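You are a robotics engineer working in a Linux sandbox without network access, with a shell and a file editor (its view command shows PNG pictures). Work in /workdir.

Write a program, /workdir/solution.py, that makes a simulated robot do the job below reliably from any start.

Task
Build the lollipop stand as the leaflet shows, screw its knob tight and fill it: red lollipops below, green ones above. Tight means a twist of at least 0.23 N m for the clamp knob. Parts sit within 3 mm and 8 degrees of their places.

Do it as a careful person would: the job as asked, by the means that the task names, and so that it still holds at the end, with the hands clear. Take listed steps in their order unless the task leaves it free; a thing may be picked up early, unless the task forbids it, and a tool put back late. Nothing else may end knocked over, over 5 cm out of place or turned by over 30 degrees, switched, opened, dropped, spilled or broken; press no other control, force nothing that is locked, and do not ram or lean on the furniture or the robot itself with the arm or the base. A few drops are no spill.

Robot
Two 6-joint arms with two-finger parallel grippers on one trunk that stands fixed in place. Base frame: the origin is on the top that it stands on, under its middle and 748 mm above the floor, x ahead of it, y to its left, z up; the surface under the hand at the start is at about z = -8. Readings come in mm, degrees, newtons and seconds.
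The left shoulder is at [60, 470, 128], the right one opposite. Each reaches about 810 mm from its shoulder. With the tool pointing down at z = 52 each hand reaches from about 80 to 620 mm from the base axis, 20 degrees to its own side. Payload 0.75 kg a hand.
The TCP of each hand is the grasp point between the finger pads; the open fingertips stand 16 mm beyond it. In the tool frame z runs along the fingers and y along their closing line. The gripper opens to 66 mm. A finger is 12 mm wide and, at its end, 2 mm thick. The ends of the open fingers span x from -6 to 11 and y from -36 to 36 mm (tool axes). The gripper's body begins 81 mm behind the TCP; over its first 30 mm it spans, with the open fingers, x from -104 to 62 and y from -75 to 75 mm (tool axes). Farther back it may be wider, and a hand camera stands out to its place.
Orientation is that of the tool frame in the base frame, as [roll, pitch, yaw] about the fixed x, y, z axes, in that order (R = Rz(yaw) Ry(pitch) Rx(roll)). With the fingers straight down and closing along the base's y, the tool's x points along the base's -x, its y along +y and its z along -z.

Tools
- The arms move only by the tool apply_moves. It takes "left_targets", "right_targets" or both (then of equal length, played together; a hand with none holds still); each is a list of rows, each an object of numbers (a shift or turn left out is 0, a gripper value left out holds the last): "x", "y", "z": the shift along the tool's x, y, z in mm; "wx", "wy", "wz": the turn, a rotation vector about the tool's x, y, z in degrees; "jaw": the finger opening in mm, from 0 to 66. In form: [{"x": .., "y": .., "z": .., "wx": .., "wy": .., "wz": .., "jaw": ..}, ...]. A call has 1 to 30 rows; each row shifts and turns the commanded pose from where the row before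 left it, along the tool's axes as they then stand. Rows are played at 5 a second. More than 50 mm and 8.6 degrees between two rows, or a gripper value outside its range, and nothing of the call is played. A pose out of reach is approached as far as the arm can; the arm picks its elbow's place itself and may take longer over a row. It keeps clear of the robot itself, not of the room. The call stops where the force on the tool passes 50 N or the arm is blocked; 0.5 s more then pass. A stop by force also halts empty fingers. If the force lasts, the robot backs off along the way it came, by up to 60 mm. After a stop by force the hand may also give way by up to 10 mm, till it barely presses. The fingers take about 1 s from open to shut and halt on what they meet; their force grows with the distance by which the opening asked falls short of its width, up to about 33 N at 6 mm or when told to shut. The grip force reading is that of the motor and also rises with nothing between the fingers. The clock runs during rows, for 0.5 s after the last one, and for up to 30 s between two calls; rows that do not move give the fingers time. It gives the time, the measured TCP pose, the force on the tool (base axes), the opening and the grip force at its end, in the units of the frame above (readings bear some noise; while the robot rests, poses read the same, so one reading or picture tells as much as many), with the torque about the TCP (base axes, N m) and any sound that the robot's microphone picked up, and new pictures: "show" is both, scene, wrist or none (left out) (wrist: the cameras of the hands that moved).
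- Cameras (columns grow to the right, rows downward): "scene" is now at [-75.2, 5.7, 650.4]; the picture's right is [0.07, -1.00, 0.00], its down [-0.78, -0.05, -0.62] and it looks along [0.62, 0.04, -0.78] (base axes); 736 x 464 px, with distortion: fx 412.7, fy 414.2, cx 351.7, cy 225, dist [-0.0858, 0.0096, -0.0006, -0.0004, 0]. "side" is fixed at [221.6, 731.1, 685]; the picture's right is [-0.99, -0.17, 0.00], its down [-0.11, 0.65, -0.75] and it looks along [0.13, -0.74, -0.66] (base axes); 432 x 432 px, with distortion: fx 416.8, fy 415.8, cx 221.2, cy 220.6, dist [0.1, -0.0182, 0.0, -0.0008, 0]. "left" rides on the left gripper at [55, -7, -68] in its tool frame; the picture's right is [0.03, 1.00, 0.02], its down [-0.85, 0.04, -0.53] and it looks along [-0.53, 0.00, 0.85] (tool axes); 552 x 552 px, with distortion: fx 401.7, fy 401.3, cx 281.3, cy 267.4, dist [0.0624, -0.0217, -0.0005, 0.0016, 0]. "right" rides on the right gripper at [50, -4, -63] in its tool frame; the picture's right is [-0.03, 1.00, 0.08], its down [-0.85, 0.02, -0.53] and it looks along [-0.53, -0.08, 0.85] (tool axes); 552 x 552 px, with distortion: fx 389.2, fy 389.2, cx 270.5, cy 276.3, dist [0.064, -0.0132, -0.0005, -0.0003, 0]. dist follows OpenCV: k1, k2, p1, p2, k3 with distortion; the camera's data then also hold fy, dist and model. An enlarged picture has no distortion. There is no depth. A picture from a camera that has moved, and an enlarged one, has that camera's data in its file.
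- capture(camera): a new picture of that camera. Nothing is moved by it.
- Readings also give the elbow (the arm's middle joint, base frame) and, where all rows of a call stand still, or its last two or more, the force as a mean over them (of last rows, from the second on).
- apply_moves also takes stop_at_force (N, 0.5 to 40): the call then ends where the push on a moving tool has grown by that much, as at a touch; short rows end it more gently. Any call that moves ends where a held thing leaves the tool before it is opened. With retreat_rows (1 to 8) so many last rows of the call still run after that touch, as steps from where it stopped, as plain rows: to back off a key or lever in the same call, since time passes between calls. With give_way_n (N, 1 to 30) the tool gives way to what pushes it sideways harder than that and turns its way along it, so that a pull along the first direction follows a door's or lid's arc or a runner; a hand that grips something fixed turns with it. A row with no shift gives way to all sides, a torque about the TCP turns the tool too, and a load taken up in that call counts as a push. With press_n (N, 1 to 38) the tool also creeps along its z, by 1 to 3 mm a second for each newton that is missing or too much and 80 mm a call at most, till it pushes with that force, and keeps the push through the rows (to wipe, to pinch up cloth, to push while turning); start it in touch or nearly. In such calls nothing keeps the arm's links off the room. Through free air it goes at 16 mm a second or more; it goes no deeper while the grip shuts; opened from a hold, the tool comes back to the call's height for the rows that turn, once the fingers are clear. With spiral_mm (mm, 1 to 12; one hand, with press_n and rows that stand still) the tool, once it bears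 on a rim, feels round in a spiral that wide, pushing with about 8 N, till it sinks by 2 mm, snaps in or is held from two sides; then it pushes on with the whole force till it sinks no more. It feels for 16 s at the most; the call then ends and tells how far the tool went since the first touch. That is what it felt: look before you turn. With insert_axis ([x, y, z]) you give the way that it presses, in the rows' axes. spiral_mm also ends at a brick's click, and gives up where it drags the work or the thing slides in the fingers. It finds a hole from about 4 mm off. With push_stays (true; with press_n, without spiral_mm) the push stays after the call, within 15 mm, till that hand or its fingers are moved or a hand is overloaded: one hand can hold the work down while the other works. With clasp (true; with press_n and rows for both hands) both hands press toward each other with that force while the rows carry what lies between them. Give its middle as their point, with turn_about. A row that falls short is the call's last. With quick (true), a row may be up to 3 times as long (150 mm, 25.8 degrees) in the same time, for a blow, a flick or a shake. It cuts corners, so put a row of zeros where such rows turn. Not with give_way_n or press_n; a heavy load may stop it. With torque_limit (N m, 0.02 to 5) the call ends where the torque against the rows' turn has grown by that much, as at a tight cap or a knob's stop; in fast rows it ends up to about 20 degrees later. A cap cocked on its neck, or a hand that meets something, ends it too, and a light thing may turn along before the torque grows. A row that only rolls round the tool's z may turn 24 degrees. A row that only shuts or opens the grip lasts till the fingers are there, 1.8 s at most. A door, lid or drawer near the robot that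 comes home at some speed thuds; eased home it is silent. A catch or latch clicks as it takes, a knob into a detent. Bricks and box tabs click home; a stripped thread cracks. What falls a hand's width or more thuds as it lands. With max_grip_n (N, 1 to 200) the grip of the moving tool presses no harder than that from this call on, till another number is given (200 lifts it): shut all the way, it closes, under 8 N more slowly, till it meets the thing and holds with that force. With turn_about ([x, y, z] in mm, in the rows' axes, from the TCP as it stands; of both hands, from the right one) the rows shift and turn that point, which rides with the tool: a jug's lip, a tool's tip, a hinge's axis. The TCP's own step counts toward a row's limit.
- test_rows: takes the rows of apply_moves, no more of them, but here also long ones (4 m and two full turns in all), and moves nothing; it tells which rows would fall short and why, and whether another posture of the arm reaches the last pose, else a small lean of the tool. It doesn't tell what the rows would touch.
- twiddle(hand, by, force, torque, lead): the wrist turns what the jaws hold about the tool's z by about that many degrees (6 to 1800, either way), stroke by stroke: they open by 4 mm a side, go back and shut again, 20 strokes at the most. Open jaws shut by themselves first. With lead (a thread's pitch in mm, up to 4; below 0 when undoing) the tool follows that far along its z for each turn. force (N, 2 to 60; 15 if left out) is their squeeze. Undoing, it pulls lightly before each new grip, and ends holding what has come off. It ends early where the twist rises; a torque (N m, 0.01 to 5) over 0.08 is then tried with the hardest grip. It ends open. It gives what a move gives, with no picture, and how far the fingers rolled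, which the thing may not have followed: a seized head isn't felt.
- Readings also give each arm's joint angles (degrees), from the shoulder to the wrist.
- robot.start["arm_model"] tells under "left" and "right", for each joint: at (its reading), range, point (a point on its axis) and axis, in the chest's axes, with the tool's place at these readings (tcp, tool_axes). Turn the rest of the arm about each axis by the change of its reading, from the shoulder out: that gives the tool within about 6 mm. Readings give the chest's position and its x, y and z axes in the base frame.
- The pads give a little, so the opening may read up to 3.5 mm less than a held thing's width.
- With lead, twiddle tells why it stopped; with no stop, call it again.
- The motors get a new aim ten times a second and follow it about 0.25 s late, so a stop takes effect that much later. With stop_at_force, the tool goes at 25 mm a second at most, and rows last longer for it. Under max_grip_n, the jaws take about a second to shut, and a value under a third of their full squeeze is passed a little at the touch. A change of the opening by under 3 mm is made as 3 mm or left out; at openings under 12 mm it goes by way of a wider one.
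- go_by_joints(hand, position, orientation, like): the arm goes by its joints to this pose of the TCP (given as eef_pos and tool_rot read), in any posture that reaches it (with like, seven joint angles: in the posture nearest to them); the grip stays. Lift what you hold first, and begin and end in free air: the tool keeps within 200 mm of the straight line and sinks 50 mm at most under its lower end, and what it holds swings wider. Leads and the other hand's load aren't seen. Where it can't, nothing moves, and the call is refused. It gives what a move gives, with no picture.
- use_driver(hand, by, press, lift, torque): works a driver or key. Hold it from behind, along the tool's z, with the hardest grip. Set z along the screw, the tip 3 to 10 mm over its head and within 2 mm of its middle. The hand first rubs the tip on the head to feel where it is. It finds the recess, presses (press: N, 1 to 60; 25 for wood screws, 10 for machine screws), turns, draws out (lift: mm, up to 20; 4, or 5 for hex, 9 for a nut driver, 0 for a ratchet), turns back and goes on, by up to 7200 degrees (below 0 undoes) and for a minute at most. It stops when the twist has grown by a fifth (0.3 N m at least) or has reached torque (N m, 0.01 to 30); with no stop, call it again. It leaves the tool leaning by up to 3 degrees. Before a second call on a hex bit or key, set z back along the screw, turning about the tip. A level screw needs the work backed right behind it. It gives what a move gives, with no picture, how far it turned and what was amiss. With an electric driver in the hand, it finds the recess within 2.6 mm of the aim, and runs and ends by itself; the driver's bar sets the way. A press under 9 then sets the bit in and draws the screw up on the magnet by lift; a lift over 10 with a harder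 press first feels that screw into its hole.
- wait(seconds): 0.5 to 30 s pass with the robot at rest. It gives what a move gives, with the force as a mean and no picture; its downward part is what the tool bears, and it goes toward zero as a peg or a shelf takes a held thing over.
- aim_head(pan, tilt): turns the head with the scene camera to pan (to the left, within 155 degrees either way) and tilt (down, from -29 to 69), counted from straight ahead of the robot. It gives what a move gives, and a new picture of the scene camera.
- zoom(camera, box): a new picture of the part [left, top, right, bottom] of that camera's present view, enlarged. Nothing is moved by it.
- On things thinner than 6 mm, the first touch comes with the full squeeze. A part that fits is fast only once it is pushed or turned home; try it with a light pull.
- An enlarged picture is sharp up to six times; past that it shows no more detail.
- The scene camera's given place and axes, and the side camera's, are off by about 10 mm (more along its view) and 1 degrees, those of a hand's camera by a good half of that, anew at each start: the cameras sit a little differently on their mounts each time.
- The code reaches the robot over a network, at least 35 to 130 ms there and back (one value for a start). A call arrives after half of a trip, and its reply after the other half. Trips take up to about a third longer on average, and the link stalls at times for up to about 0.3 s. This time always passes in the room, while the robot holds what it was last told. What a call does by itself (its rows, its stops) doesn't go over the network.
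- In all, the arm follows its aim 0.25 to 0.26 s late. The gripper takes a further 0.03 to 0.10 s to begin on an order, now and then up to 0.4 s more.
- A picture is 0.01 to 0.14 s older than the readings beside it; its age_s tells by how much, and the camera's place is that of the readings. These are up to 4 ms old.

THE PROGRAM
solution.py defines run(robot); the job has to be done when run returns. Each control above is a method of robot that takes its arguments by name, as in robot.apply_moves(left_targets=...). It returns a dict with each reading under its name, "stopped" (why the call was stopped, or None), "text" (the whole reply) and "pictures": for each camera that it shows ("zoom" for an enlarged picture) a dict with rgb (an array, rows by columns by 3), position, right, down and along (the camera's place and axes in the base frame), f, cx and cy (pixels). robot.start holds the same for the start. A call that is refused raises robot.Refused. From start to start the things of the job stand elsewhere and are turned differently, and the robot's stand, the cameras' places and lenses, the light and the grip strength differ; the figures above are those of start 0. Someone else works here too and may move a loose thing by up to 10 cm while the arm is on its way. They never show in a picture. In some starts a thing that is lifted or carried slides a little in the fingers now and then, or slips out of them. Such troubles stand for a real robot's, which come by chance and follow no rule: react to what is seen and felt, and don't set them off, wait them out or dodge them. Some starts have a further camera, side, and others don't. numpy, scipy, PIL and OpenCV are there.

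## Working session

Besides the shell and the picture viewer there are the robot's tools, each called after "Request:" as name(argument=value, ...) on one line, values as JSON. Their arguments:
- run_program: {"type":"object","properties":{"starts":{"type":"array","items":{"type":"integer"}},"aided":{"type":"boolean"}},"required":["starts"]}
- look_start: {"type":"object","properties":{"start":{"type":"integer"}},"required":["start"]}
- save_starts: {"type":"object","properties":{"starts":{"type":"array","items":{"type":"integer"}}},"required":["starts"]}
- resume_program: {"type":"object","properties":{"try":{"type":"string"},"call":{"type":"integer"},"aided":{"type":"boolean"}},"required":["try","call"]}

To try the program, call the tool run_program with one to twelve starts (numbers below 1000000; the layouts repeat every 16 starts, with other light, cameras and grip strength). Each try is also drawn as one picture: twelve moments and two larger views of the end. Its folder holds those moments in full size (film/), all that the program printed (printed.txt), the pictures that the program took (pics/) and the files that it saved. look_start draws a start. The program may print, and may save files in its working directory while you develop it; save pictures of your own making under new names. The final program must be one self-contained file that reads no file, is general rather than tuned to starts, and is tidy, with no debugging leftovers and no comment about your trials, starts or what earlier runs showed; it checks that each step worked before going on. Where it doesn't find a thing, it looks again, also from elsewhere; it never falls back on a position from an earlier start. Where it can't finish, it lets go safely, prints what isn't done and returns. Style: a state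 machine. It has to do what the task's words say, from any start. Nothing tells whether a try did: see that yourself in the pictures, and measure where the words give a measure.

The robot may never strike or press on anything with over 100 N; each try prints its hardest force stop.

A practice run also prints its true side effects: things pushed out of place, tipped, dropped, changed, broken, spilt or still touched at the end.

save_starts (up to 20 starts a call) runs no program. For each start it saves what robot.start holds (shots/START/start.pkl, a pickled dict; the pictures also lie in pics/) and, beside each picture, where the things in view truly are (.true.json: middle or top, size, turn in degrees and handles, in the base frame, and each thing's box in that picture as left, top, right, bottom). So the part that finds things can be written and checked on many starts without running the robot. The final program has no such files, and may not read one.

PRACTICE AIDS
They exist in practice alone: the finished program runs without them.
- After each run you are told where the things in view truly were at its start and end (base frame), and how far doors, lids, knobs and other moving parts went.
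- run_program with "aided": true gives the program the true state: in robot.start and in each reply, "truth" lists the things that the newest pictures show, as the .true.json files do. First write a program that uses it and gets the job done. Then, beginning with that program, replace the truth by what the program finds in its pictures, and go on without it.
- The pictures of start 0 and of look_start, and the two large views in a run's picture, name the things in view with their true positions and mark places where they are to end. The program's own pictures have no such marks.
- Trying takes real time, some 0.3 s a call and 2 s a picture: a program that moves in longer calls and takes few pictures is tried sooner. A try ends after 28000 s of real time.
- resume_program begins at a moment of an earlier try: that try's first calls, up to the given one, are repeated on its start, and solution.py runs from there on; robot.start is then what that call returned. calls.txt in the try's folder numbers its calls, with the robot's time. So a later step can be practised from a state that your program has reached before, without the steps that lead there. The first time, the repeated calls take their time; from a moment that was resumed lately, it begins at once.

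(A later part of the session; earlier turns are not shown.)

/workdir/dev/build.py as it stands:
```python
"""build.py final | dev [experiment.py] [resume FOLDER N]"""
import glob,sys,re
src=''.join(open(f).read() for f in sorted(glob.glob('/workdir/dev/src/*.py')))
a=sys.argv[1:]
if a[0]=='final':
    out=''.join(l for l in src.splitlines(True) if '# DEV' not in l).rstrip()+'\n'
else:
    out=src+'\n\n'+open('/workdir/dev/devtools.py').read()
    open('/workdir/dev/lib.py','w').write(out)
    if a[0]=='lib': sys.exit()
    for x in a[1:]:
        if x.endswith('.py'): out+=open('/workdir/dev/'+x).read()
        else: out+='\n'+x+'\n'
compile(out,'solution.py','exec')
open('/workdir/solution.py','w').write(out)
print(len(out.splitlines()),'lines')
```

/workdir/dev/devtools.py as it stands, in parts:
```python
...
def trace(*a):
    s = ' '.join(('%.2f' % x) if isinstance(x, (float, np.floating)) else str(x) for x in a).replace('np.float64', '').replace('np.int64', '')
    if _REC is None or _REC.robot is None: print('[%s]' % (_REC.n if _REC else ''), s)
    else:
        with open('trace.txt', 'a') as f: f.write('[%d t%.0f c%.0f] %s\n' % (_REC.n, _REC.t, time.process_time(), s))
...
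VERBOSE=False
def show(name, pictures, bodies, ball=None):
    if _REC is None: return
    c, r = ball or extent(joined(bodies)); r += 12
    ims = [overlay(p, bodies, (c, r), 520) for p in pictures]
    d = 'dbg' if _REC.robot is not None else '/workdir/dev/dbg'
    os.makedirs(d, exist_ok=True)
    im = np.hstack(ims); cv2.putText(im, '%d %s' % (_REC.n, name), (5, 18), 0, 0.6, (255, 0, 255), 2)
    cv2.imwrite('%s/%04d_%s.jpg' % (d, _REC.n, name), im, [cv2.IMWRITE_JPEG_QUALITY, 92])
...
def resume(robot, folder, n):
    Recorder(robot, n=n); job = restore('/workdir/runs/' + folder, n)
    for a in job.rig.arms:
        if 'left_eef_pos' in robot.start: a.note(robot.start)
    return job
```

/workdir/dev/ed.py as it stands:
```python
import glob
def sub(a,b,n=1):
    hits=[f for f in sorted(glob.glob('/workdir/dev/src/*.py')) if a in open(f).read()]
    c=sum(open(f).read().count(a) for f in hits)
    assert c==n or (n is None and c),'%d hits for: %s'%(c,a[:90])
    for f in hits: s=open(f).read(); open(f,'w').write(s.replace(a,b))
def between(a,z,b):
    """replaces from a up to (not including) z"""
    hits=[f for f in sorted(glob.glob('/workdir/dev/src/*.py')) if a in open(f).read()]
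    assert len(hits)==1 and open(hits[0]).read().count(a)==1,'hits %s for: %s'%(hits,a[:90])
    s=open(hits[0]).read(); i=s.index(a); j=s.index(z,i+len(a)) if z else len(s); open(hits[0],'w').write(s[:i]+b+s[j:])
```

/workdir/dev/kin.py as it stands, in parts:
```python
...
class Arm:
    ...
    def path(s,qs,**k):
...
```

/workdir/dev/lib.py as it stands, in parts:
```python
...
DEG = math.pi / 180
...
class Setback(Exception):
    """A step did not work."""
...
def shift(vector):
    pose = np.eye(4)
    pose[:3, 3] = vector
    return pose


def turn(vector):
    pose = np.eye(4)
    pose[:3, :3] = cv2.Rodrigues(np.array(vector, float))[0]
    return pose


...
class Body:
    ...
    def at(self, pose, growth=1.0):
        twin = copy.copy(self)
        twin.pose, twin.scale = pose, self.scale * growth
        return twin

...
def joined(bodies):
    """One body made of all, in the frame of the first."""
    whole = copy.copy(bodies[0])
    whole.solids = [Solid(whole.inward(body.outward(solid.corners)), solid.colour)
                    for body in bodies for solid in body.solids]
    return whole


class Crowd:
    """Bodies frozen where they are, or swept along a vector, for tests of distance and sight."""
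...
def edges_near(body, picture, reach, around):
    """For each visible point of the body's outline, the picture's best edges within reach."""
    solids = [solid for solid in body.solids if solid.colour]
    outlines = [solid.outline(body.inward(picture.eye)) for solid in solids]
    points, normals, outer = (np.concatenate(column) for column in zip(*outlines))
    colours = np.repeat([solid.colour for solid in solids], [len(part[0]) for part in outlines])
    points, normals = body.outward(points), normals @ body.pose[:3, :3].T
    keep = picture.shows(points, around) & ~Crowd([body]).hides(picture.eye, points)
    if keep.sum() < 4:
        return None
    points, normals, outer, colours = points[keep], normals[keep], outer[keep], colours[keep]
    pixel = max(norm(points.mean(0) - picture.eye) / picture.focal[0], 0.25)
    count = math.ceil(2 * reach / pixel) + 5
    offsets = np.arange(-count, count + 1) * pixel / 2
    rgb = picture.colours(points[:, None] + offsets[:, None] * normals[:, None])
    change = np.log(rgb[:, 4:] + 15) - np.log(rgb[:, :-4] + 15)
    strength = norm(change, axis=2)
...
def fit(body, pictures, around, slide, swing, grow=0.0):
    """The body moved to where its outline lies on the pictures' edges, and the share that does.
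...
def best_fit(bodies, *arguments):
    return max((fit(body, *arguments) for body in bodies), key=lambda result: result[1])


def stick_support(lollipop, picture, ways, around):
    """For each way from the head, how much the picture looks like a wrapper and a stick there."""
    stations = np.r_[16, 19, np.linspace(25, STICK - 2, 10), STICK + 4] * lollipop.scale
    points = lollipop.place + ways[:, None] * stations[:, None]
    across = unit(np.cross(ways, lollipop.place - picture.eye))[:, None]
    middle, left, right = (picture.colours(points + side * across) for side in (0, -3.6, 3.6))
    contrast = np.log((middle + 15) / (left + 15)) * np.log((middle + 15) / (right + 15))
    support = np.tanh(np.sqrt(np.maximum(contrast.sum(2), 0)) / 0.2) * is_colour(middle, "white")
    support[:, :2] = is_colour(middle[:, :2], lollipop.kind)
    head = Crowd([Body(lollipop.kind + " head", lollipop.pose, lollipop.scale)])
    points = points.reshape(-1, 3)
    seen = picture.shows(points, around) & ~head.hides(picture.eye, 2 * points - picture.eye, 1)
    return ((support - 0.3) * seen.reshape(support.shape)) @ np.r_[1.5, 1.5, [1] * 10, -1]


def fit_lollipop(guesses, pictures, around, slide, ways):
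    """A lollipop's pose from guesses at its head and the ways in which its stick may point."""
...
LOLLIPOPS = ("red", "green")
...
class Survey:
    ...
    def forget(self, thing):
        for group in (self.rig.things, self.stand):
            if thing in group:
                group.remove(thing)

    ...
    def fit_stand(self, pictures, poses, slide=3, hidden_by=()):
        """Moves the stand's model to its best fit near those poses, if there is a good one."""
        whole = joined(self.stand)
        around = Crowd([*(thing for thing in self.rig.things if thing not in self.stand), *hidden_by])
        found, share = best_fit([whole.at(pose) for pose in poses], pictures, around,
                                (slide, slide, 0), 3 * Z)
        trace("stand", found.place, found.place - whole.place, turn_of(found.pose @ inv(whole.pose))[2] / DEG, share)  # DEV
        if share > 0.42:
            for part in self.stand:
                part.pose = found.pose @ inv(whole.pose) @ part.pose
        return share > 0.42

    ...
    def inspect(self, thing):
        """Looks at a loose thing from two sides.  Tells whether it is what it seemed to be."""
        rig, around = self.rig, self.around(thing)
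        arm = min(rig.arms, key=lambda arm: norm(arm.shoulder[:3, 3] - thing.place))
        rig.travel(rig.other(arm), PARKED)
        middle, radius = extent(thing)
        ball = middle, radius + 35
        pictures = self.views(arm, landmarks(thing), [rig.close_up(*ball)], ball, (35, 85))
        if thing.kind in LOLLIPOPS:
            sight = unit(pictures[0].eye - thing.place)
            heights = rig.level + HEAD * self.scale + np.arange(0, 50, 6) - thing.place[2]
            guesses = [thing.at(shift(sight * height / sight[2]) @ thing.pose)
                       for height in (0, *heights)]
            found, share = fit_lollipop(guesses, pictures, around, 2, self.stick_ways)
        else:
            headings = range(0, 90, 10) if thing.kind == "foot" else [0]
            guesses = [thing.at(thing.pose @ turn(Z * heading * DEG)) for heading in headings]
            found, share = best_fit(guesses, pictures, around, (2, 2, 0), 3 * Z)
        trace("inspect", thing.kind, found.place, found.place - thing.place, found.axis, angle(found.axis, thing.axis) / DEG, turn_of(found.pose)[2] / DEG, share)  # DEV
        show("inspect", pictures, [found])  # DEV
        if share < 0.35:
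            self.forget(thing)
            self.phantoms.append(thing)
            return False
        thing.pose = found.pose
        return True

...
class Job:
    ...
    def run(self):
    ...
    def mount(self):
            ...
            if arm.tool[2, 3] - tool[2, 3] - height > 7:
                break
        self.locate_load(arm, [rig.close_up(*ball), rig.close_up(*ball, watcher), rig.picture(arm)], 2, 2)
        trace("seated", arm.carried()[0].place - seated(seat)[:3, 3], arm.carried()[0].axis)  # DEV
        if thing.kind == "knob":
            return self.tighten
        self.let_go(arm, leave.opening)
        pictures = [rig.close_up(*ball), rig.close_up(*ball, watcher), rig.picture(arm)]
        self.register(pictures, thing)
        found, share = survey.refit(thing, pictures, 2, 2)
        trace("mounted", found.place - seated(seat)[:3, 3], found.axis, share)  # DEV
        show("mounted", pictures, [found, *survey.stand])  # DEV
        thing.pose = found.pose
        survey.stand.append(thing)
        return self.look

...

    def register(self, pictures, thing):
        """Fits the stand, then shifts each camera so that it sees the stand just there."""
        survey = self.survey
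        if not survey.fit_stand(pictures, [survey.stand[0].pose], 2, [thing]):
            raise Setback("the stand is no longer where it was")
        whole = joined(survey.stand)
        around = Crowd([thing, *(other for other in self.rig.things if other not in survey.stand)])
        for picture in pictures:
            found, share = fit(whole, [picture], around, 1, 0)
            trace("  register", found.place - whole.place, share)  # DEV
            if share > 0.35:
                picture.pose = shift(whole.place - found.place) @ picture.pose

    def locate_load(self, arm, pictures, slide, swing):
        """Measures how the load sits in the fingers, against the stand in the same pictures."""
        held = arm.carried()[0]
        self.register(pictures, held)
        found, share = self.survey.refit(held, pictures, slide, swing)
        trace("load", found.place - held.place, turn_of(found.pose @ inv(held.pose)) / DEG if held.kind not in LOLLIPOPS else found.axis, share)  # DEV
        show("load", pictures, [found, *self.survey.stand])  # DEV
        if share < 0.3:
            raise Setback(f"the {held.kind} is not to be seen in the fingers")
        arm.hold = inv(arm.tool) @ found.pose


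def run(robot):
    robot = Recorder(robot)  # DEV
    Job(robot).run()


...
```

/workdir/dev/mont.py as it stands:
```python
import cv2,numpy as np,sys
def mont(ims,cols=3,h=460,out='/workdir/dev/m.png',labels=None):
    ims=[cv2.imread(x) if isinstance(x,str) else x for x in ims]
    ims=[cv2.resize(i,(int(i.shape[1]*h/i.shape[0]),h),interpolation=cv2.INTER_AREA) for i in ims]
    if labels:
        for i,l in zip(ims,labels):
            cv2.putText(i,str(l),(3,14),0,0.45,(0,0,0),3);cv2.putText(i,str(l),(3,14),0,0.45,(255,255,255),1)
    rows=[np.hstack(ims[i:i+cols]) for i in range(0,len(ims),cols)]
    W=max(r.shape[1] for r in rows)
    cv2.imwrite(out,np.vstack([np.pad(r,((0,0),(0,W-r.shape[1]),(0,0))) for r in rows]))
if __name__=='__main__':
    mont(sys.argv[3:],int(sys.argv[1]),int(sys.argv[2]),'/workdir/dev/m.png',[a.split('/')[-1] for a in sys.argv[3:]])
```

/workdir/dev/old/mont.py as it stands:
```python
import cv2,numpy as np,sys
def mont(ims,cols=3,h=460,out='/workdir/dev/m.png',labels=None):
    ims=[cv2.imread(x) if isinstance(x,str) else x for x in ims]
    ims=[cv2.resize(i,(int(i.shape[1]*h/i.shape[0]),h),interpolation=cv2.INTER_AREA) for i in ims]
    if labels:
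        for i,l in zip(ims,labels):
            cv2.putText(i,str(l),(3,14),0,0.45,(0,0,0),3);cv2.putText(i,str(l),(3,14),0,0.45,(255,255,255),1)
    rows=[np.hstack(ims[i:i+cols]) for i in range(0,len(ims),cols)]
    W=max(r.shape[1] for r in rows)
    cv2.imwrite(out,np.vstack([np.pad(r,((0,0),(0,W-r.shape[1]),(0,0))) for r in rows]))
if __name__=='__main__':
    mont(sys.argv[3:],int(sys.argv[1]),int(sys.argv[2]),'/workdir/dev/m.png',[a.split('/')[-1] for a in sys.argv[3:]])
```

```bash
cd /workdir/runs/012_start4; grep -v "find " trace.txt | tail -42; ls dbg; python3 /workdir/dev/mont.py 1 520 dbg/*load*
```

```text
[1 t1 c1] STATE calibrate
[78 t117 c6] calibration 8 [(65), (76)] 0.03 0.04
[78 t117 c6] left [ 0.39 -0.26  0.36 -0.57 -0.81  2.94] [-4.95  5.57  8.85] [-0.06  0.21  0.03] [ 0.81  1.34 -1.16]
[78 t117 c6] right [-0.03  0.25 -0.07  0.81 -0.71  2.26] [-0.38  1.34 -8.37] [-0.12  0.17  0.05] [ 3.2   1.43 -1.04]
[78 t117 c6] head [-4.08  4.31  8.22] [-1.02  0.55 -0.28] level -4.00 [ 0.05  0.02 -0.09 -0.07 -0.09  0.03  0.27 -0.11]
[79 t117 c9] leaflet [538.4  -54.74  -4.  ] 1.07 0.28
[79 t117 c9] STATE look
[97 t125 c12] STATE choose
[97 t125 c12] STATE inspect
[98 t125 c13] view left 1 0.82
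[100 t134 c13] inspect foot [288.61  61.68  -3.99] [-0.16 -0.09  0.  ] [0. 0. 1.] 0.00 7.20 0.46
[100 t134 c13] STATE choose
[100 t134 c13] STATE inspect
[101 t134 c13] view left 1 0.91
[103 t138 c13] inspect large tier [119.44 252.16  -4.  ] [-0.05 -0.12  0.  ] [0. 0. 1.] 0.00 19.92 0.53
[103 t138 c13] plan large tier takes 2 direct 0.00 tried 0 ('left', (0.0), array([119., 252.,  -4.]), array([-0.54, -0.2 , -0.82])) ('left', (0.0), array([289.,  62.,  36.]), array([ 0.07, -0.57, -0.82])) axis [-0.57 -0.   -0.82] width 31.01 way [ 0.  0. 50.]
[103 t138 c13] STATE pick
[106 t144 c13] pre-grasp [-1.14 -1.81  0.  ] 0.47
[108 t148 c13]   arrive [-0.79 -0.15 -0.17] [ 0.03 -0.19 -0.44]
[109 t149 c13] grip 29.80 31.01 32.90
[110 t152 c13] STATE mount
[113 t158 c14] view right 0 0.85
[115 t164 c14] view right 1 0.75
[118 t168 c14] stand [285.63  61.51  -3.99] [-2.97 -0.17  0.  ] 3.78 0.42
[118 t168 c14]   register [2.19 0.19 0.85] 0.63
[118 t168 c14]   register [-0.21  0.23  0.29] 0.55
[118 t168 c14]   register [-0.04 -0.5   0.51] 0.52
[118 t168 c14]   register [0. 0. 0.] 0.00
[118 t168 c14] load [-1.61  1.39  0.16] [0.13 0.26 0.81] 0.52
[120 t172 c14]   arrive [-1.22 -1.15  2.51] [-0.32  0.16 -0.11]
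[122 t175 c14]   arrive [0.37 0.97 0.5 ] [-0.24 -0.16  0.22]
[125 t175 c14] stand [287.72  62.14  -3.99] [2.09 0.63 0.  ] -0.97 0.39
[125 t175 c14] SETBACK the stand is no longer where it was
[125 t175 c14] STATE recover
0100_inspect.jpg
0103_inspect.jpg
0106_pregrasp.jpg
0118_load.jpg
```

View /workdir/dev/m.png

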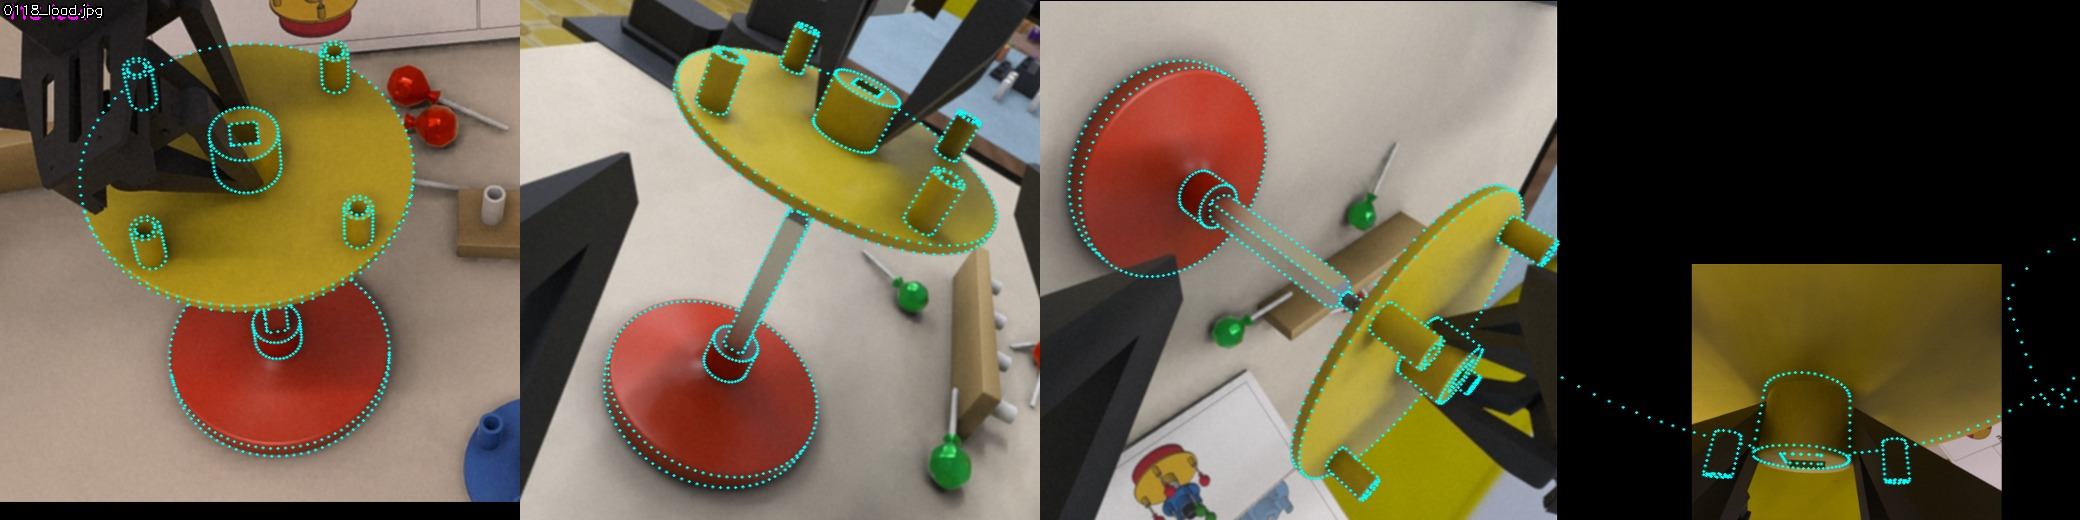

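```bash
cd /workdir/dev; export OMP_NUM_THREADS=1; cat > /tmp/e.py <<'E'
import sys; sys.path.insert(0,'/workdir/dev')
from ed import *
sub("if keep.sum() < 4:","if keep.sum() < 10:")
sub('''def stick_support(''','''def centred(pictures, body, around, slide, swing=0):
    """Those pictures that show the body, each with its camera shifted to see it just there."""
    kept = []
    for picture in pictures:
        found, share = fit(body, [picture], around, slide, swing)
        trace("  centred", found.place - body.place, share) if VERBOSE else 0  # DEV
        if share > 0.33:
            kept.append(copy.copy(picture))
            kept[-1].pose = shift(body.place - found.place) @ picture.pose
    return kept


def stick_support(''')
between('''            found, share = fit_lollipop(guesses, pictures, around, 2, self.stick_ways)''','''        trace("inspect"''','''            found, _ = fit_lollipop(guesses, pictures, around, 2, self.stick_ways)
        else:
            found, _ = fit(thing, pictures, around, (2, 2, 0), 3 * Z)
        pictures = centred(pictures, found, around, 1)
        headings = range(0, 90, 10) if thing.kind == "foot" else [0]
        guesses = [found.at(found.pose @ turn(Z * heading * DEG)) for heading in headings]
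        found, share = best_fit(guesses, pictures, around, (0.3, 0.3, 0),
                                1 if thing.kind in LOLLIPOPS else 3 * Z)
''')
sub('''        if share < 0.35:
            self.forget(thing)''','''        if share < 0.35 or not any(picture.arm for picture in pictures):
            self.forget(thing)''')
between('    def register(self','    def locate_load','''    def register(self, pictures, thing):
        """The pictures centred on the stand, whose heading they then correct."""
        survey = self.survey
        around = Crowd([thing, *(other for other in self.rig.things if other not in survey.stand)])
        pictures = centred(pictures, joined(survey.stand), around, 2, 2 * Z)
        if not survey.fit_stand(pictures, [survey.stand[0].pose], 0.2, [thing]):
            raise Setback("the stand is no longer where it was")
        return pictures

''')
sub("        self.register(pictures, held)\n","        pictures = self.register(pictures, held)\n")
sub("        self.register(pictures, thing)\n","        pictures = self.register(pictures, thing)\n")
sub("share > 0.42","share > 0.38",2)
E
python3 /tmp/e.py; sed -i 's/    if _REC is None: return$/    if _REC is None or not pictures: return/' devtools.py; head -5 ../runs/012_start4/calls.txt; sed -n 108,113p ../runs/012_start4/calls.txt | cut -c1-200
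cat > res.sh <<'E'
#!/bin/bash
# res.sh FOLDER N [code]
cd /workdir/dev; python3 build.py dev "def run(robot):
    job = resume(robot, '$1', $2)
    $3
    job.run()"
E
chmod +x res.sh; ./res.sh 012_start4 110
```

```text
1 1.1 s aim_head
2 2.0 s go_by_joints
3 3.7 s apply_moves
4 5.9 s apply_moves
5 6.7 s go_by_joints
108 148.2 s apply_moves
109 149.4 s apply_moves
110 151.8 s apply_moves
111 154.6 s apply_moves
112 158.5 s apply_moves
113 158.6 s zoom
1893 lines
```

Request:
resume_program(try="012_start4", call=110, aided=true)

```text
start 4: the program ran to its end; ended at 1070 s after 539 calls; force stops 0; side effects: ls red broken; ls green broken; ls red broken; ls green broken; ls red broken; picture: runs/013_start4/film.png
truly, at the start (base frame, mm): large tier middle [117.0, 250.0, 11.0], turned -70.0 degrees; small tier middle [213.0, -91.0, 11.0], turned 152.0 degrees; spacer sleeve middle [438.0, -171.0, 18.0], turned -178.0 degrees; red lollipop middle [477.0, 284.0, 6.0], turned 153.0 degrees; green lollipop middle [421.0, 144.0, 10.0], turned 10.0 degrees; green lollipop middle [328.0, 277.0, 6.0], turned 33.0 degrees; red lollipop middle [476.0, 335.0, 6.0], turned 113.0 degrees; green lollipop middle [410.0, -13.0, 6.0], turned 151.0 degrees; red lollipop middle [473.0, -42.0, 6.0], turned 133.0 degrees; green lollipop middle [266.0, -251.0, 6.0], turned -66.0 degrees; red lollipop middle [459.0, -7.0, 6.0], turned -171.0 degrees; clamp knob middle [197.0, -290.0, 11.0], turned 77.0 degrees; lollipop stand foot middle [285.0, 59.0, 74.0], turned -79.0 degrees; lollipop holder middle [375.0, -149.0, 16.0], turned -92.0 degrees; leaflet middle [634.0, -51.0, 140.0], turned -83.0 degrees; lollipop holder middle [417.0, 262.0, 19.0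], turned -77.0 degrees
truly, at the end (base frame, mm): large tier middle [285.0, 57.0, 51.0], turned 14.0 degrees; small tier middle [285.0, 57.0, 120.0], turned 104.0 degrees; spacer sleeve middle [284.0, 57.0, 86.0], turned 88.0 degrees; red lollipop middle [319.0, 111.0, 82.0], turned -118.0 degrees; green lollipop middle [421.0, 144.0, 10.0], turned 10.0 degrees; green lollipop middle [319.0, 66.0, 151.0], turned -105.0 degrees; red lollipop middle [228.0, 88.0, 84.0], turned -36.0 degrees; green lollipop middle [410.0, -13.0, 6.0], turned 151.0 degrees; red lollipop middle [267.0, 11.0, 55.0], turned 38.0 degrees; green lollipop middle [251.0, 48.0, 153.0], turned 28.0 degrees; red lollipop middle [342.0, 24.0, 84.0], turned 117.0 degrees; clamp knob middle [284.0, 57.0, 154.0], turned 164.0 degrees; lollipop stand foot middle [284.0, 57.0, 74.0], turned -76.0 degrees; lollipop holder middle [375.0, -149.0, 16.0], turned -92.0 degrees; lollipop holder middle [417.0, 262.0, 19.0], turned -77.0 degrees; leaflet middle [634.0, -51.0, 140.0], turned -83.0 degrees
Setback in mount: the stand is no longer where it was
```

```bash
cd /workdir/runs/013_start4; grep -v "find \|STATE\|view " trace.txt | cut -c1-210 | head -150
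```

```text
[118 t168 c1] stand [288.59  61.66  -3.99] [-0.02 -0.01  0.  ] 3.99 0.56
[118 t168 c1] load [ 1.35  1.54 -0.53] [-0.05  0.09  0.67] 0.54
[120 t172 c1]   arrive [-0.82  0.57  2.12] [-0.12  0.16 -0.03]
[122 t176 c1]   arrive [-0.22 -0.33  0.92] [-0.04 -0.16 -0.2 ]
[125 t176 c1] stand [288.57  61.66  -3.99] [-0.01 -0.01  0.  ] 0.44 0.59
[125 t176 c1] load [0.18 0.01 0.3 ] [-0.01 -0.13  0.05] 0.61
[125 t176 c2] hover [ 0.04 -0.34 13.22] [-0.28  0.11 -0.6 ]
[127 t179 c2]   arrive [0.68 0.05 0.71] [-0.05  0.13  0.04]
[130 t179 c2] stand [288.58  61.66  -3.99] [0.01 0.01 0.  ] 0.74 0.61
[130 t179 c2] load [-0.19 -0.24 -0.19] [ 0.01 -0.02  0.05] 0.62
[130 t179 c2] hover [ 0.43 -0.22  4.51] [ 0.12  0.01 -0.65]
[131 t182 c2] down 102.81 [-1.03 -0.31 -0.56] [ 0.02 -0.05 -0.01] [0.4, -0.7, 3.2] 29.80
[132 t184 c2] down 93.29 [ 0.43  0.93 -0.14] [ 0.22 -0.01  0.01] [1.1, -2.1, 3.2] 29.80
[133 t186 c2] down 83.76 [-0.3  -0.01  0.29] [ 0.16 -0.13  0.18] [1.3, -0.2, 3.9] 29.80
[134 t188 c2] down 74.23 [-0.01  0.36  0.12] [ 0.06 -0.09  0.05] [-0.1, -1.3, 3.2] 29.80
[135 t190 c2] down 64.70 [0.37 0.73 0.75] [-0.   -0.21  0.23] [1.0, -1.9, 3.2] 29.80
[136 t192 c2] down 55.17 [0.36 0.49 0.48] [ 0.09 -0.12  0.1 ] [0.7, -1.6, 3.7] 29.80
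[137 t194 c2] down 45.64 [0.34 0.66 1.2 ] [ 0.04 -0.24  0.18] [0.8, -2.9, 4.2] 29.80
[138 t196 c2] down 36.11 [0.54 0.54 0.63] [ 0.06 -0.26  0.21] [0.8, -2.7, 3.0] 29.80
[139 t198 c2] down 26.59 [0.73 0.82 0.75] [ 0.08 -0.27  0.33] [0.6, -1.7, 3.8] 29.80
[140 t200 c2] down 17.06 [0.63 0.41 1.06] [ 0.08 -0.21  0.3 ] [1.7, -2.3, 3.9] 29.80
[141 t202 c2] down 7.53 [0.64 0.61 0.67] [ 0.12 -0.23  0.22] [1.3, -1.2, 2.1] 29.80
[142 t204 c2] down -2.00 [0.36 0.12 1.68] [-0.06 -0.23  0.19] [0.1, 0.1, 2.7] 29.80
[145 t204 c2] stand [288.56  61.67  -3.99] [-0.02  0.01  0.  ] -0.80 0.53
[145 t204 c2] load [-0.7  -0.46 -0.41] [ 0.25 -0.01  0.09] 0.66
[145 t204 c2] seated [-0.22 -0.37 -0.72] [-0. -0.  1.]
[150 t208 c3] stand [288.55  61.69  -3.99] [-0.01  0.01  0.  ] -0.27 0.53
[150 t208 c3] mounted [-0.25 -0.33 -1.24] [ 0. -0.  1.] 0.59
[155 t220 c3] stand [288.98  61.88  -3.99] [0.43 0.19 0.  ] -0.03 0.68
[158 t224 c3] inspect sleeve [ 439.2 -168.6   -4. ] [-2.03  0.2   0.  ] [0. 0. 1.] 0.00 0.23 0.77
[158 t224 c3] plan sleeve takes 3 direct 0.03 tried 0 ('right', 0.0, array([ 439., -169.,   -4.]), array([-0.18, -0.18, -0.97])) ('right', (0.03), array([289.,  62.,  63.]), array([ 0.02,  0.26, -0.97])) axis [
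[161 t229 c3] pre-grasp [3.13 0.84 0.  ] 0.70
[164 t239 c3]   arrive [ 0.06  0.27 -1.54] [-0.17 -0.16  0.05]
[166 t242 c3]   arrive [0.94 1.14 2.45] [ 0.12 -0.06 -0.15]
[168 t245 c3]   arrive [0.04 0.49 0.37] [ 0.18 -0.07  0.06]
[169 t246 c3] grip 25.30 27.73 32.80
[177 t263 c4] stand [288.96  61.87  -3.99] [-0.01 -0.02  0.  ] 0.03 0.61
[177 t263 c4] load [0.75 1.08 0.3 ] [0.75 0.17 0.16] 0.58
[179 t268 c4]   arrive [ 2.29  2.06 -7.66] [-0.42  0.03  0.02]
[181 t272 c4]   arrive [ 0.38  0.33 -4.13] [-0.51  0.11 -0.04]
[183 t276 c4]   arrive [ 0.47 -0.2  -0.7 ] [ 0.03  0.12 -0.23]
[186 t276 c5] stand [288.96  61.86  -3.99] [-0.   -0.01  0.  ] -0.00 0.62
[186 t276 c5] load [-0.69 -0.23 -0.42] [ 0.05 -0.19  0.02] 0.67
[186 t276 c5] hover [-0.28 -0.41 10.88] [ 0.07  0.09 -0.  ]
[188 t280 c5]   arrive [ 0.09 -0.47 -4.93] [-0.5   0.06  0.04]
[190 t284 c5]   arrive [-0.33  0.26 -3.2 ] [-0.14  0.19 -0.23]
[192 t288 c5]   arrive [ 0.25 -0.11  2.49] [ 0.22 -0.3   0.15]
[195 t288 c5] stand [288.96  61.86  -3.99] [-0.  0.  0.] 0.00 0.62
[195 t288 c5] load [ 0.19 -0.27 -0.13] [0.13 0.31 0.02] 0.70
[195 t288 c5] hover [ 0.61 -0.25  6.37] [-0.03  0.35 -0.  ]
[196 t291 c5] down 75.18 [ 0.53 -0.84 -1.98] [-0.19  0.25 -0.07] [9.2, 19.4, 4.1] 25.30
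[197 t293 c5] down 65.53 [ 0.57 -0.92 -0.94] [-0.37  0.35 -0.2 ] [8.4, 16.7, 3.6] 25.30
[198 t295 c5] down 55.88 [ 0.14 -0.57 -2.57] [-0.63 -0.   -0.01] [7.2, 18.5, 3.2] 25.30
[199 t297 c6] down 46.23 [ 1.04 -0.5  -2.36] [-0.2   0.17 -0.1 ] [8.5, 17.5, 1.6] 25.30
[200 t298 c6] down 36.59 [-2.7  -2.27  0.17] [-0.46  0.28 -0.19] [8.7, 17.2, 1.7] 25.30
[201 t300 c6] down 26.94 [ 0.44 -0.7   3.16] [-0.26  0.06 -0.13] [0.1, 1.8, 1.4] 25.30
[202 t303 c6] down 17.29 [-2.96 -2.24 -0.02] [-0.16  0.17 -0.17] [3.3, 8.0, 2.6] 25.30
[203 t305 c6] down 7.65 [ 0.26 -1.25  1.82] [ 0.06  0.23 -0.23] [1.5, 3.1, 3.4] 25.30
[204 t307 c6] down -2.00 [-2.82 -2.4   5.08] [ 0.03  0.15 -0.11] [-0.3, -2.0, 2.0] 25.30
[207 t307 c6] stand [288.92  61.84  -3.99] [-0.04 -0.02  0.  ] -0.07 0.64
[207 t307 c6] load [ 2.41  1.36 -0.58] [-0.57 -0.09  0.11] 0.61
[207 t307 c6] seated [-0.47 -1.    2.5 ] [0.   0.01 1.  ]
[212 t311 c6] stand [288.92  61.83  -3.99] [-0.01 -0.01  0.  ] 0.06 0.61
[212 t311 c6] mounted [-0.24 -0.63 -0.2 ] [0.01 0.   1.  ] 0.61
[216 t323 c7] stand [288.89  61.74  -3.99] [-0.03 -0.1   0.  ] -0.03 0.69
[219 t328 c7] inspect small tier [215.81 -89.47  -3.86] [-0.17 -0.03  0.  ] [0. 0. 1.] 0.00 61.78 0.67
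[219 t328 c7] plan small tier takes 7 direct 0.01 tried 0 ('left', (0.0), array([216., -89.,  -4.]), array([ 0.07, -0.25, -0.97])) ('left', (0.01), array([289.,  62., 105.]), array([-0.14, -0.22, -0.97])) axis 
[223 t338 c8] pre-grasp [ 0.3 -2.4  0. ] 0.54
[225 t343 c8]   arrive [ 0.59 -0.69  2.67] [-0.47 -0.14 -0.13]
[227 t346 c8]   arrive [-0.32 -0.22 -0.56] [ 0.19  0.1  -0.03]
[228 t347 c8] grip 30.70 31.01 33.10
[235 t360 c8] stand [288.87  61.74  -3.99] [-0.01  0.01  0.  ] -0.11 0.59
[235 t360 c8] load [0.87 2.56 0.23] [ 0.29  0.39 -2.73] 0.54
[237 t364 c9]   arrive [0.47 0.54 1.79] [-0.07 -0.02  0.13]
[239 t367 c9]   arrive [0.28 0.64 0.29] [-0.03  0.06  0.01]
[242 t367 c9] stand [288.87  61.75  -3.99] [-0.  0.  0.] 0.05 0.59
[242 t367 c9] load [-0.13 -0.03  0.31] [ 0.14 -0.33 -0.45] 0.52
[242 t367 c9] hover [ 0.13  0.59 12.6 ] [ 0.06 -0.29 -0.5 ]
[244 t371 c9]   arrive [ 0.33 -0.53  2.21] [-0.15 -0.34  0.07]
[246 t374 c9]   arrive [-0.17  0.16 -0.3 ] [ 0.03 -0.    0.27]
[249 t374 c10] stand [288.85  61.74  -3.99] [-0.02 -0.01  0.  ] -0.03 0.58
[249 t374 c10] load [ 0.22 -0.06 -0.16] [ 0.1  -0.02 -0.19] 0.53
[249 t374 c10] hover [0.07 0.12 3.55] [ 0.12 -0.04  0.11]
[250 t378 c10] down 34.10 [-0.19 -0.21 -0.52] [-0.13  0.1  -0.27] [-2.1, 1.8, 0.6] 30.50
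[251 t379 c10] down 25.08 [-0.47  0.21 -0.6 ] [-0.08 -0.03 -0.22] [1.8, -2.4, 2.9] 30.50
[252 t381 c10] down 16.05 [-0.93 -0.68 -0.97] [-0.03  0.26 -0.29] [1.6, -2.0, 2.5] 30.50
[253 t383 c10] down 7.03 [-0.4  -0.05 -0.34] [-0.16 -0.   -0.19] [0.1, -1.6, 4.5] 30.50
[254 t385 c10] down -2.00 [-0.48 -0.53  3.09] [-0.24 -0.18 -0.13] [1.5, -2.7, 10.8] 30.50
[257 t385 c10] stand [288.84  61.73  -3.99] [-0.01 -0.01  0.  ] -0.00 0.57
[257 t385 c10] load [ 0.6   0.04 -0.64] [-0.03 -0.29  0.44] 0.55
[257 t385 c10] seated [ 0.21 -0.59  0.45] [-0.01  0.    1.  ]
[262 t389 c11] stand [288.82  61.72  -3.99] [-0.02 -0.01  0.  ] 0.07 0.58
[262 t389 c11] mounted [ 0.52 -0.01 -0.51] [ 0. -0.  1.] 0.63
[266 t400 c11] stand [288.84  61.72  -3.99] [0.03 0.01 0.  ] 0.03 0.70
[270 t405 c12] inspect knob [ 200.31 -287.78   -4.02] [-0.2  -0.09  0.  ] [0. 0. 1.] 0.00 -0.77 0.71
[270 t405 c12] plan knob takes 7 direct inf tried 1 ('right', 0.0, array([ 200., -288.,   -4.]), array([ 0., -0., -1.])) ('right', 0.0, array([141.,  75.,  -3.]), array([ 0.,  0., -1.])) axis [-0.  0. -1.] widt
[273 t410 c12] pre-grasp [-1.94 -0.86  0.  ] 0.70
[275 t414 c12]   arrive [ 0.18 -0.86 -0.09] [ 0.07  0.   -0.  ]
[276 t415 c12] grip 29.70 30.40 33.00
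[286 t436 c12] stand [288.84  61.72  -3.99] [-0.01 -0.    0.  ] 0.01 0.70
[290 t441 c13] inspect knob [144.06  75.01  -4.  ] [-0.12 -1.78  0.  ] [0. 0. 1.] 0.00 -0.82 0.70
[290 t441 c13] plan knob takes 1 direct 0.17 tried 0 ('left', 0.0, array([144.,  75.,  -4.]), array([ 0.,  0., -1.])) ('left', (0.17), array([289.,  62., 132.]), array([ 0.,  0., -1.])) axis [-0. -0. -1.] width
[293 t448 c13] pre-grasp [0.23 0.15 0.  ] 0.67
[295 t455 c13]   arrive [-1.4  -1.09  3.72] [-0.67 -0.17  0.79]
[297 t458 c13]   arrive [-2.4  -1.91  3.71] [-0.18  0.15  0.69]
[299 t461 c13]   arrive [-0.81  0.6  -0.9 ] [ 0.22 -0.05 -0.1 ]
[300 t462 c13] grip 29.50 30.40 33.10
[310 t485 c14] stand [288.85  61.69  -3.99] [ 0.01 -0.03  0.  ] 2.63 0.50
[310 t485 c14] load [0.73 4.05 0.17] [ 0.    1.3  -0.07] 0.53
[312 t490 c15]   arrive [0.73 0.38 0.17] [-0.1   0.07 -0.1 ]
[315 t490 c15] stand [288.86  61.66  -3.99] [ 0.01 -0.03  0.  ] -0.22 0.49
[315 t490 c15] load [ 0.04  0.01 -0.32] [-0.   -0.11 -0.  ] 0.56
[315 t490 c15] hover [ 0.74  0.39 11.85] [-0.1   0.06 -0.  ]
[317 t494 c15]   arrive [ 0.02 -0.17  0.65] [-0.15 -0.13  0.11]
[320 t494 c16] stand [288.84  61.64  -3.99] [-0.01 -0.01  0.  ] 0.04 0.48
[320 t494 c16] load [ 0.28 -0.08  0.19] [-0.03  0.06 -0.01] 0.54
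[320 t494 c16] hover [ 0.35 -0.28  4.84] [-0.16  0.12 -0.  ]
[321 t497 c16] down 6.80 [ 0.72 -0.69  9.49] [-1.02 -0.5  -0.1 ] [2.0, -4.1, 17.3] 29.50
[324 t497 c17] stand [288.86  61.63  -3.99] [ 0.01 -0.02  0.  ] -0.06 0.48
[324 t497 c17] load [ 0.53 -0.08 -0.47] [-0.09  0.33 -0.09] 0.48
[324 t497 c17] seated [ 1.42 -1.11 15.76] [-0.    0.02  1.  ]
[331 t516 c17] stand [288.13  59.54  -3.99] [-0.72 -2.08  0.  ] 0.43 0.48
[334 t521 c18] inspect red [479.6  314.88   9.23] [-0.79 -0.74  0.84] [0.02 0.99 0.16] 1.10 72.54 0.72
[334 t521 c19] plan red takes 12 direct 0.20 tried 0 ('left', (0.2), array([480., 315.,   9.]), array([ 0.15, -0.21, -0.97])) ('left', (0.0), array([320., 116., 110.]), array([-0.75, -0.55, -0.37])) axis [ 0.73
[337 t528 c19] pre-grasp [ 0.43 -1.43  0.  ] 0.63
[339 t532 c19]   arrive [-0.3   0.07 -0.03] [-0.1  -0.33  0.09]
[340 t533 c19] grip 21.60 24.65 32.90
[348 t552 c20] stand [288.1   59.55  -3.99] [-0.03  0.    0.  ] 0.06 0.42
[348 t552 c20] load [ 3.49  2.12 -1.1 ] [ 0.11 -0.07  0.99] 0.57
[350 t557 c20]   arrive [0.25 0.62 3.15] [-0.14 -0.21  0.19]
[352 t560 c20]   arrive [ 0.25 -0.29  1.05] [-0.14 -0.28 -0.14]
[355 t560 c21] stand [288.08  59.53  -3.99] [-0.02 -0.01  0.  ] -0.01 0.42
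[355 t560 c21] load [-0.44  0.07  0.03] [ 0. -0.  1.] 0.56
[355 t560 c21] hover [-0.16 -0.21 13.07] [ 0.   0.1 -0. ]
[357 t564 c21]   arrive [-0.24  0.19  1.33] [-0.1  -0.21 -0.19]
[359 t567 c21]   arrive [-0.32  0.2  -0.28] [-0.1  -0.15  0.03]
[362 t567 c21] stand [288.04  59.53  -3.99] [-0.04 -0.01  0.  ] 0.04 0.42
[362 t567 c22] load [-0.18 -0.14 -0.2 ] [-0.    0.01  1.  ] 0.56
[362 t567 c22] hover [-0.41  0.04  3.52] [-0.02  0.47  0.  ]
[363 t570 c22] down 13.85 [ 0.39 -0.31 -0.11] [-0.01  0.04 -0.1 ] [1.9, -1.1, 3.9] 20.20
[364 t572 c22] down 5.92 [ 0.61 -0.1  -0.32] [ 0.09  0.11 -0.07] [0.8, 0.5, 2.8] 20.20
[365 t574 c22] down -2.00 [ 0.84 -0.59  0.78] [0.01 0.03 0.  ] [3.0, -0.2, 3.4] 20.20
[368 t574 c22] stand [288.02  59.5   -3.99] [-0.02 -0.03  0.  ] -0.94 0.45
[368 t574 c22] load [-0.16  0.44 -0.2 ] [-0.01 -0.01  1.  ] 0.60
[368 t574 c23] seated [-0.22  0.41 -1.42] [-0.01 -0.01  1.  ]
[373 t578 c23] stand [288.01  59.49  -3.99] [-0.   -0.01  0.  ] -0.02 0.46
[373 t578 c24] mounted [-3.32  3.1  -1.05] [-0.06  0.05  1.  ] 0.59
[377 t590 c24] stand [288.11  59.33  -3.99] [ 0.1  -0.16  0.  ] 0.03 0.49
[381 t599 c25] inspect red [487.51 -12.7    8.59] [-0.05  0.09  0.21] [0.37 0.92 0.15] 2.13 55.45 0.68
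[381 t599 c26] plan red takes 5 direct inf tried 1 ('right', (0.66), array([488., -13.,   9.]), array([ 0.22,  0.14, -0.97])) ('right', 0.0, array([ 156., -118.,   10.]), array([-0.08,  0.25, -0.96])) axis [ 0.
```

View /workdir/runs/013_start4/film.png

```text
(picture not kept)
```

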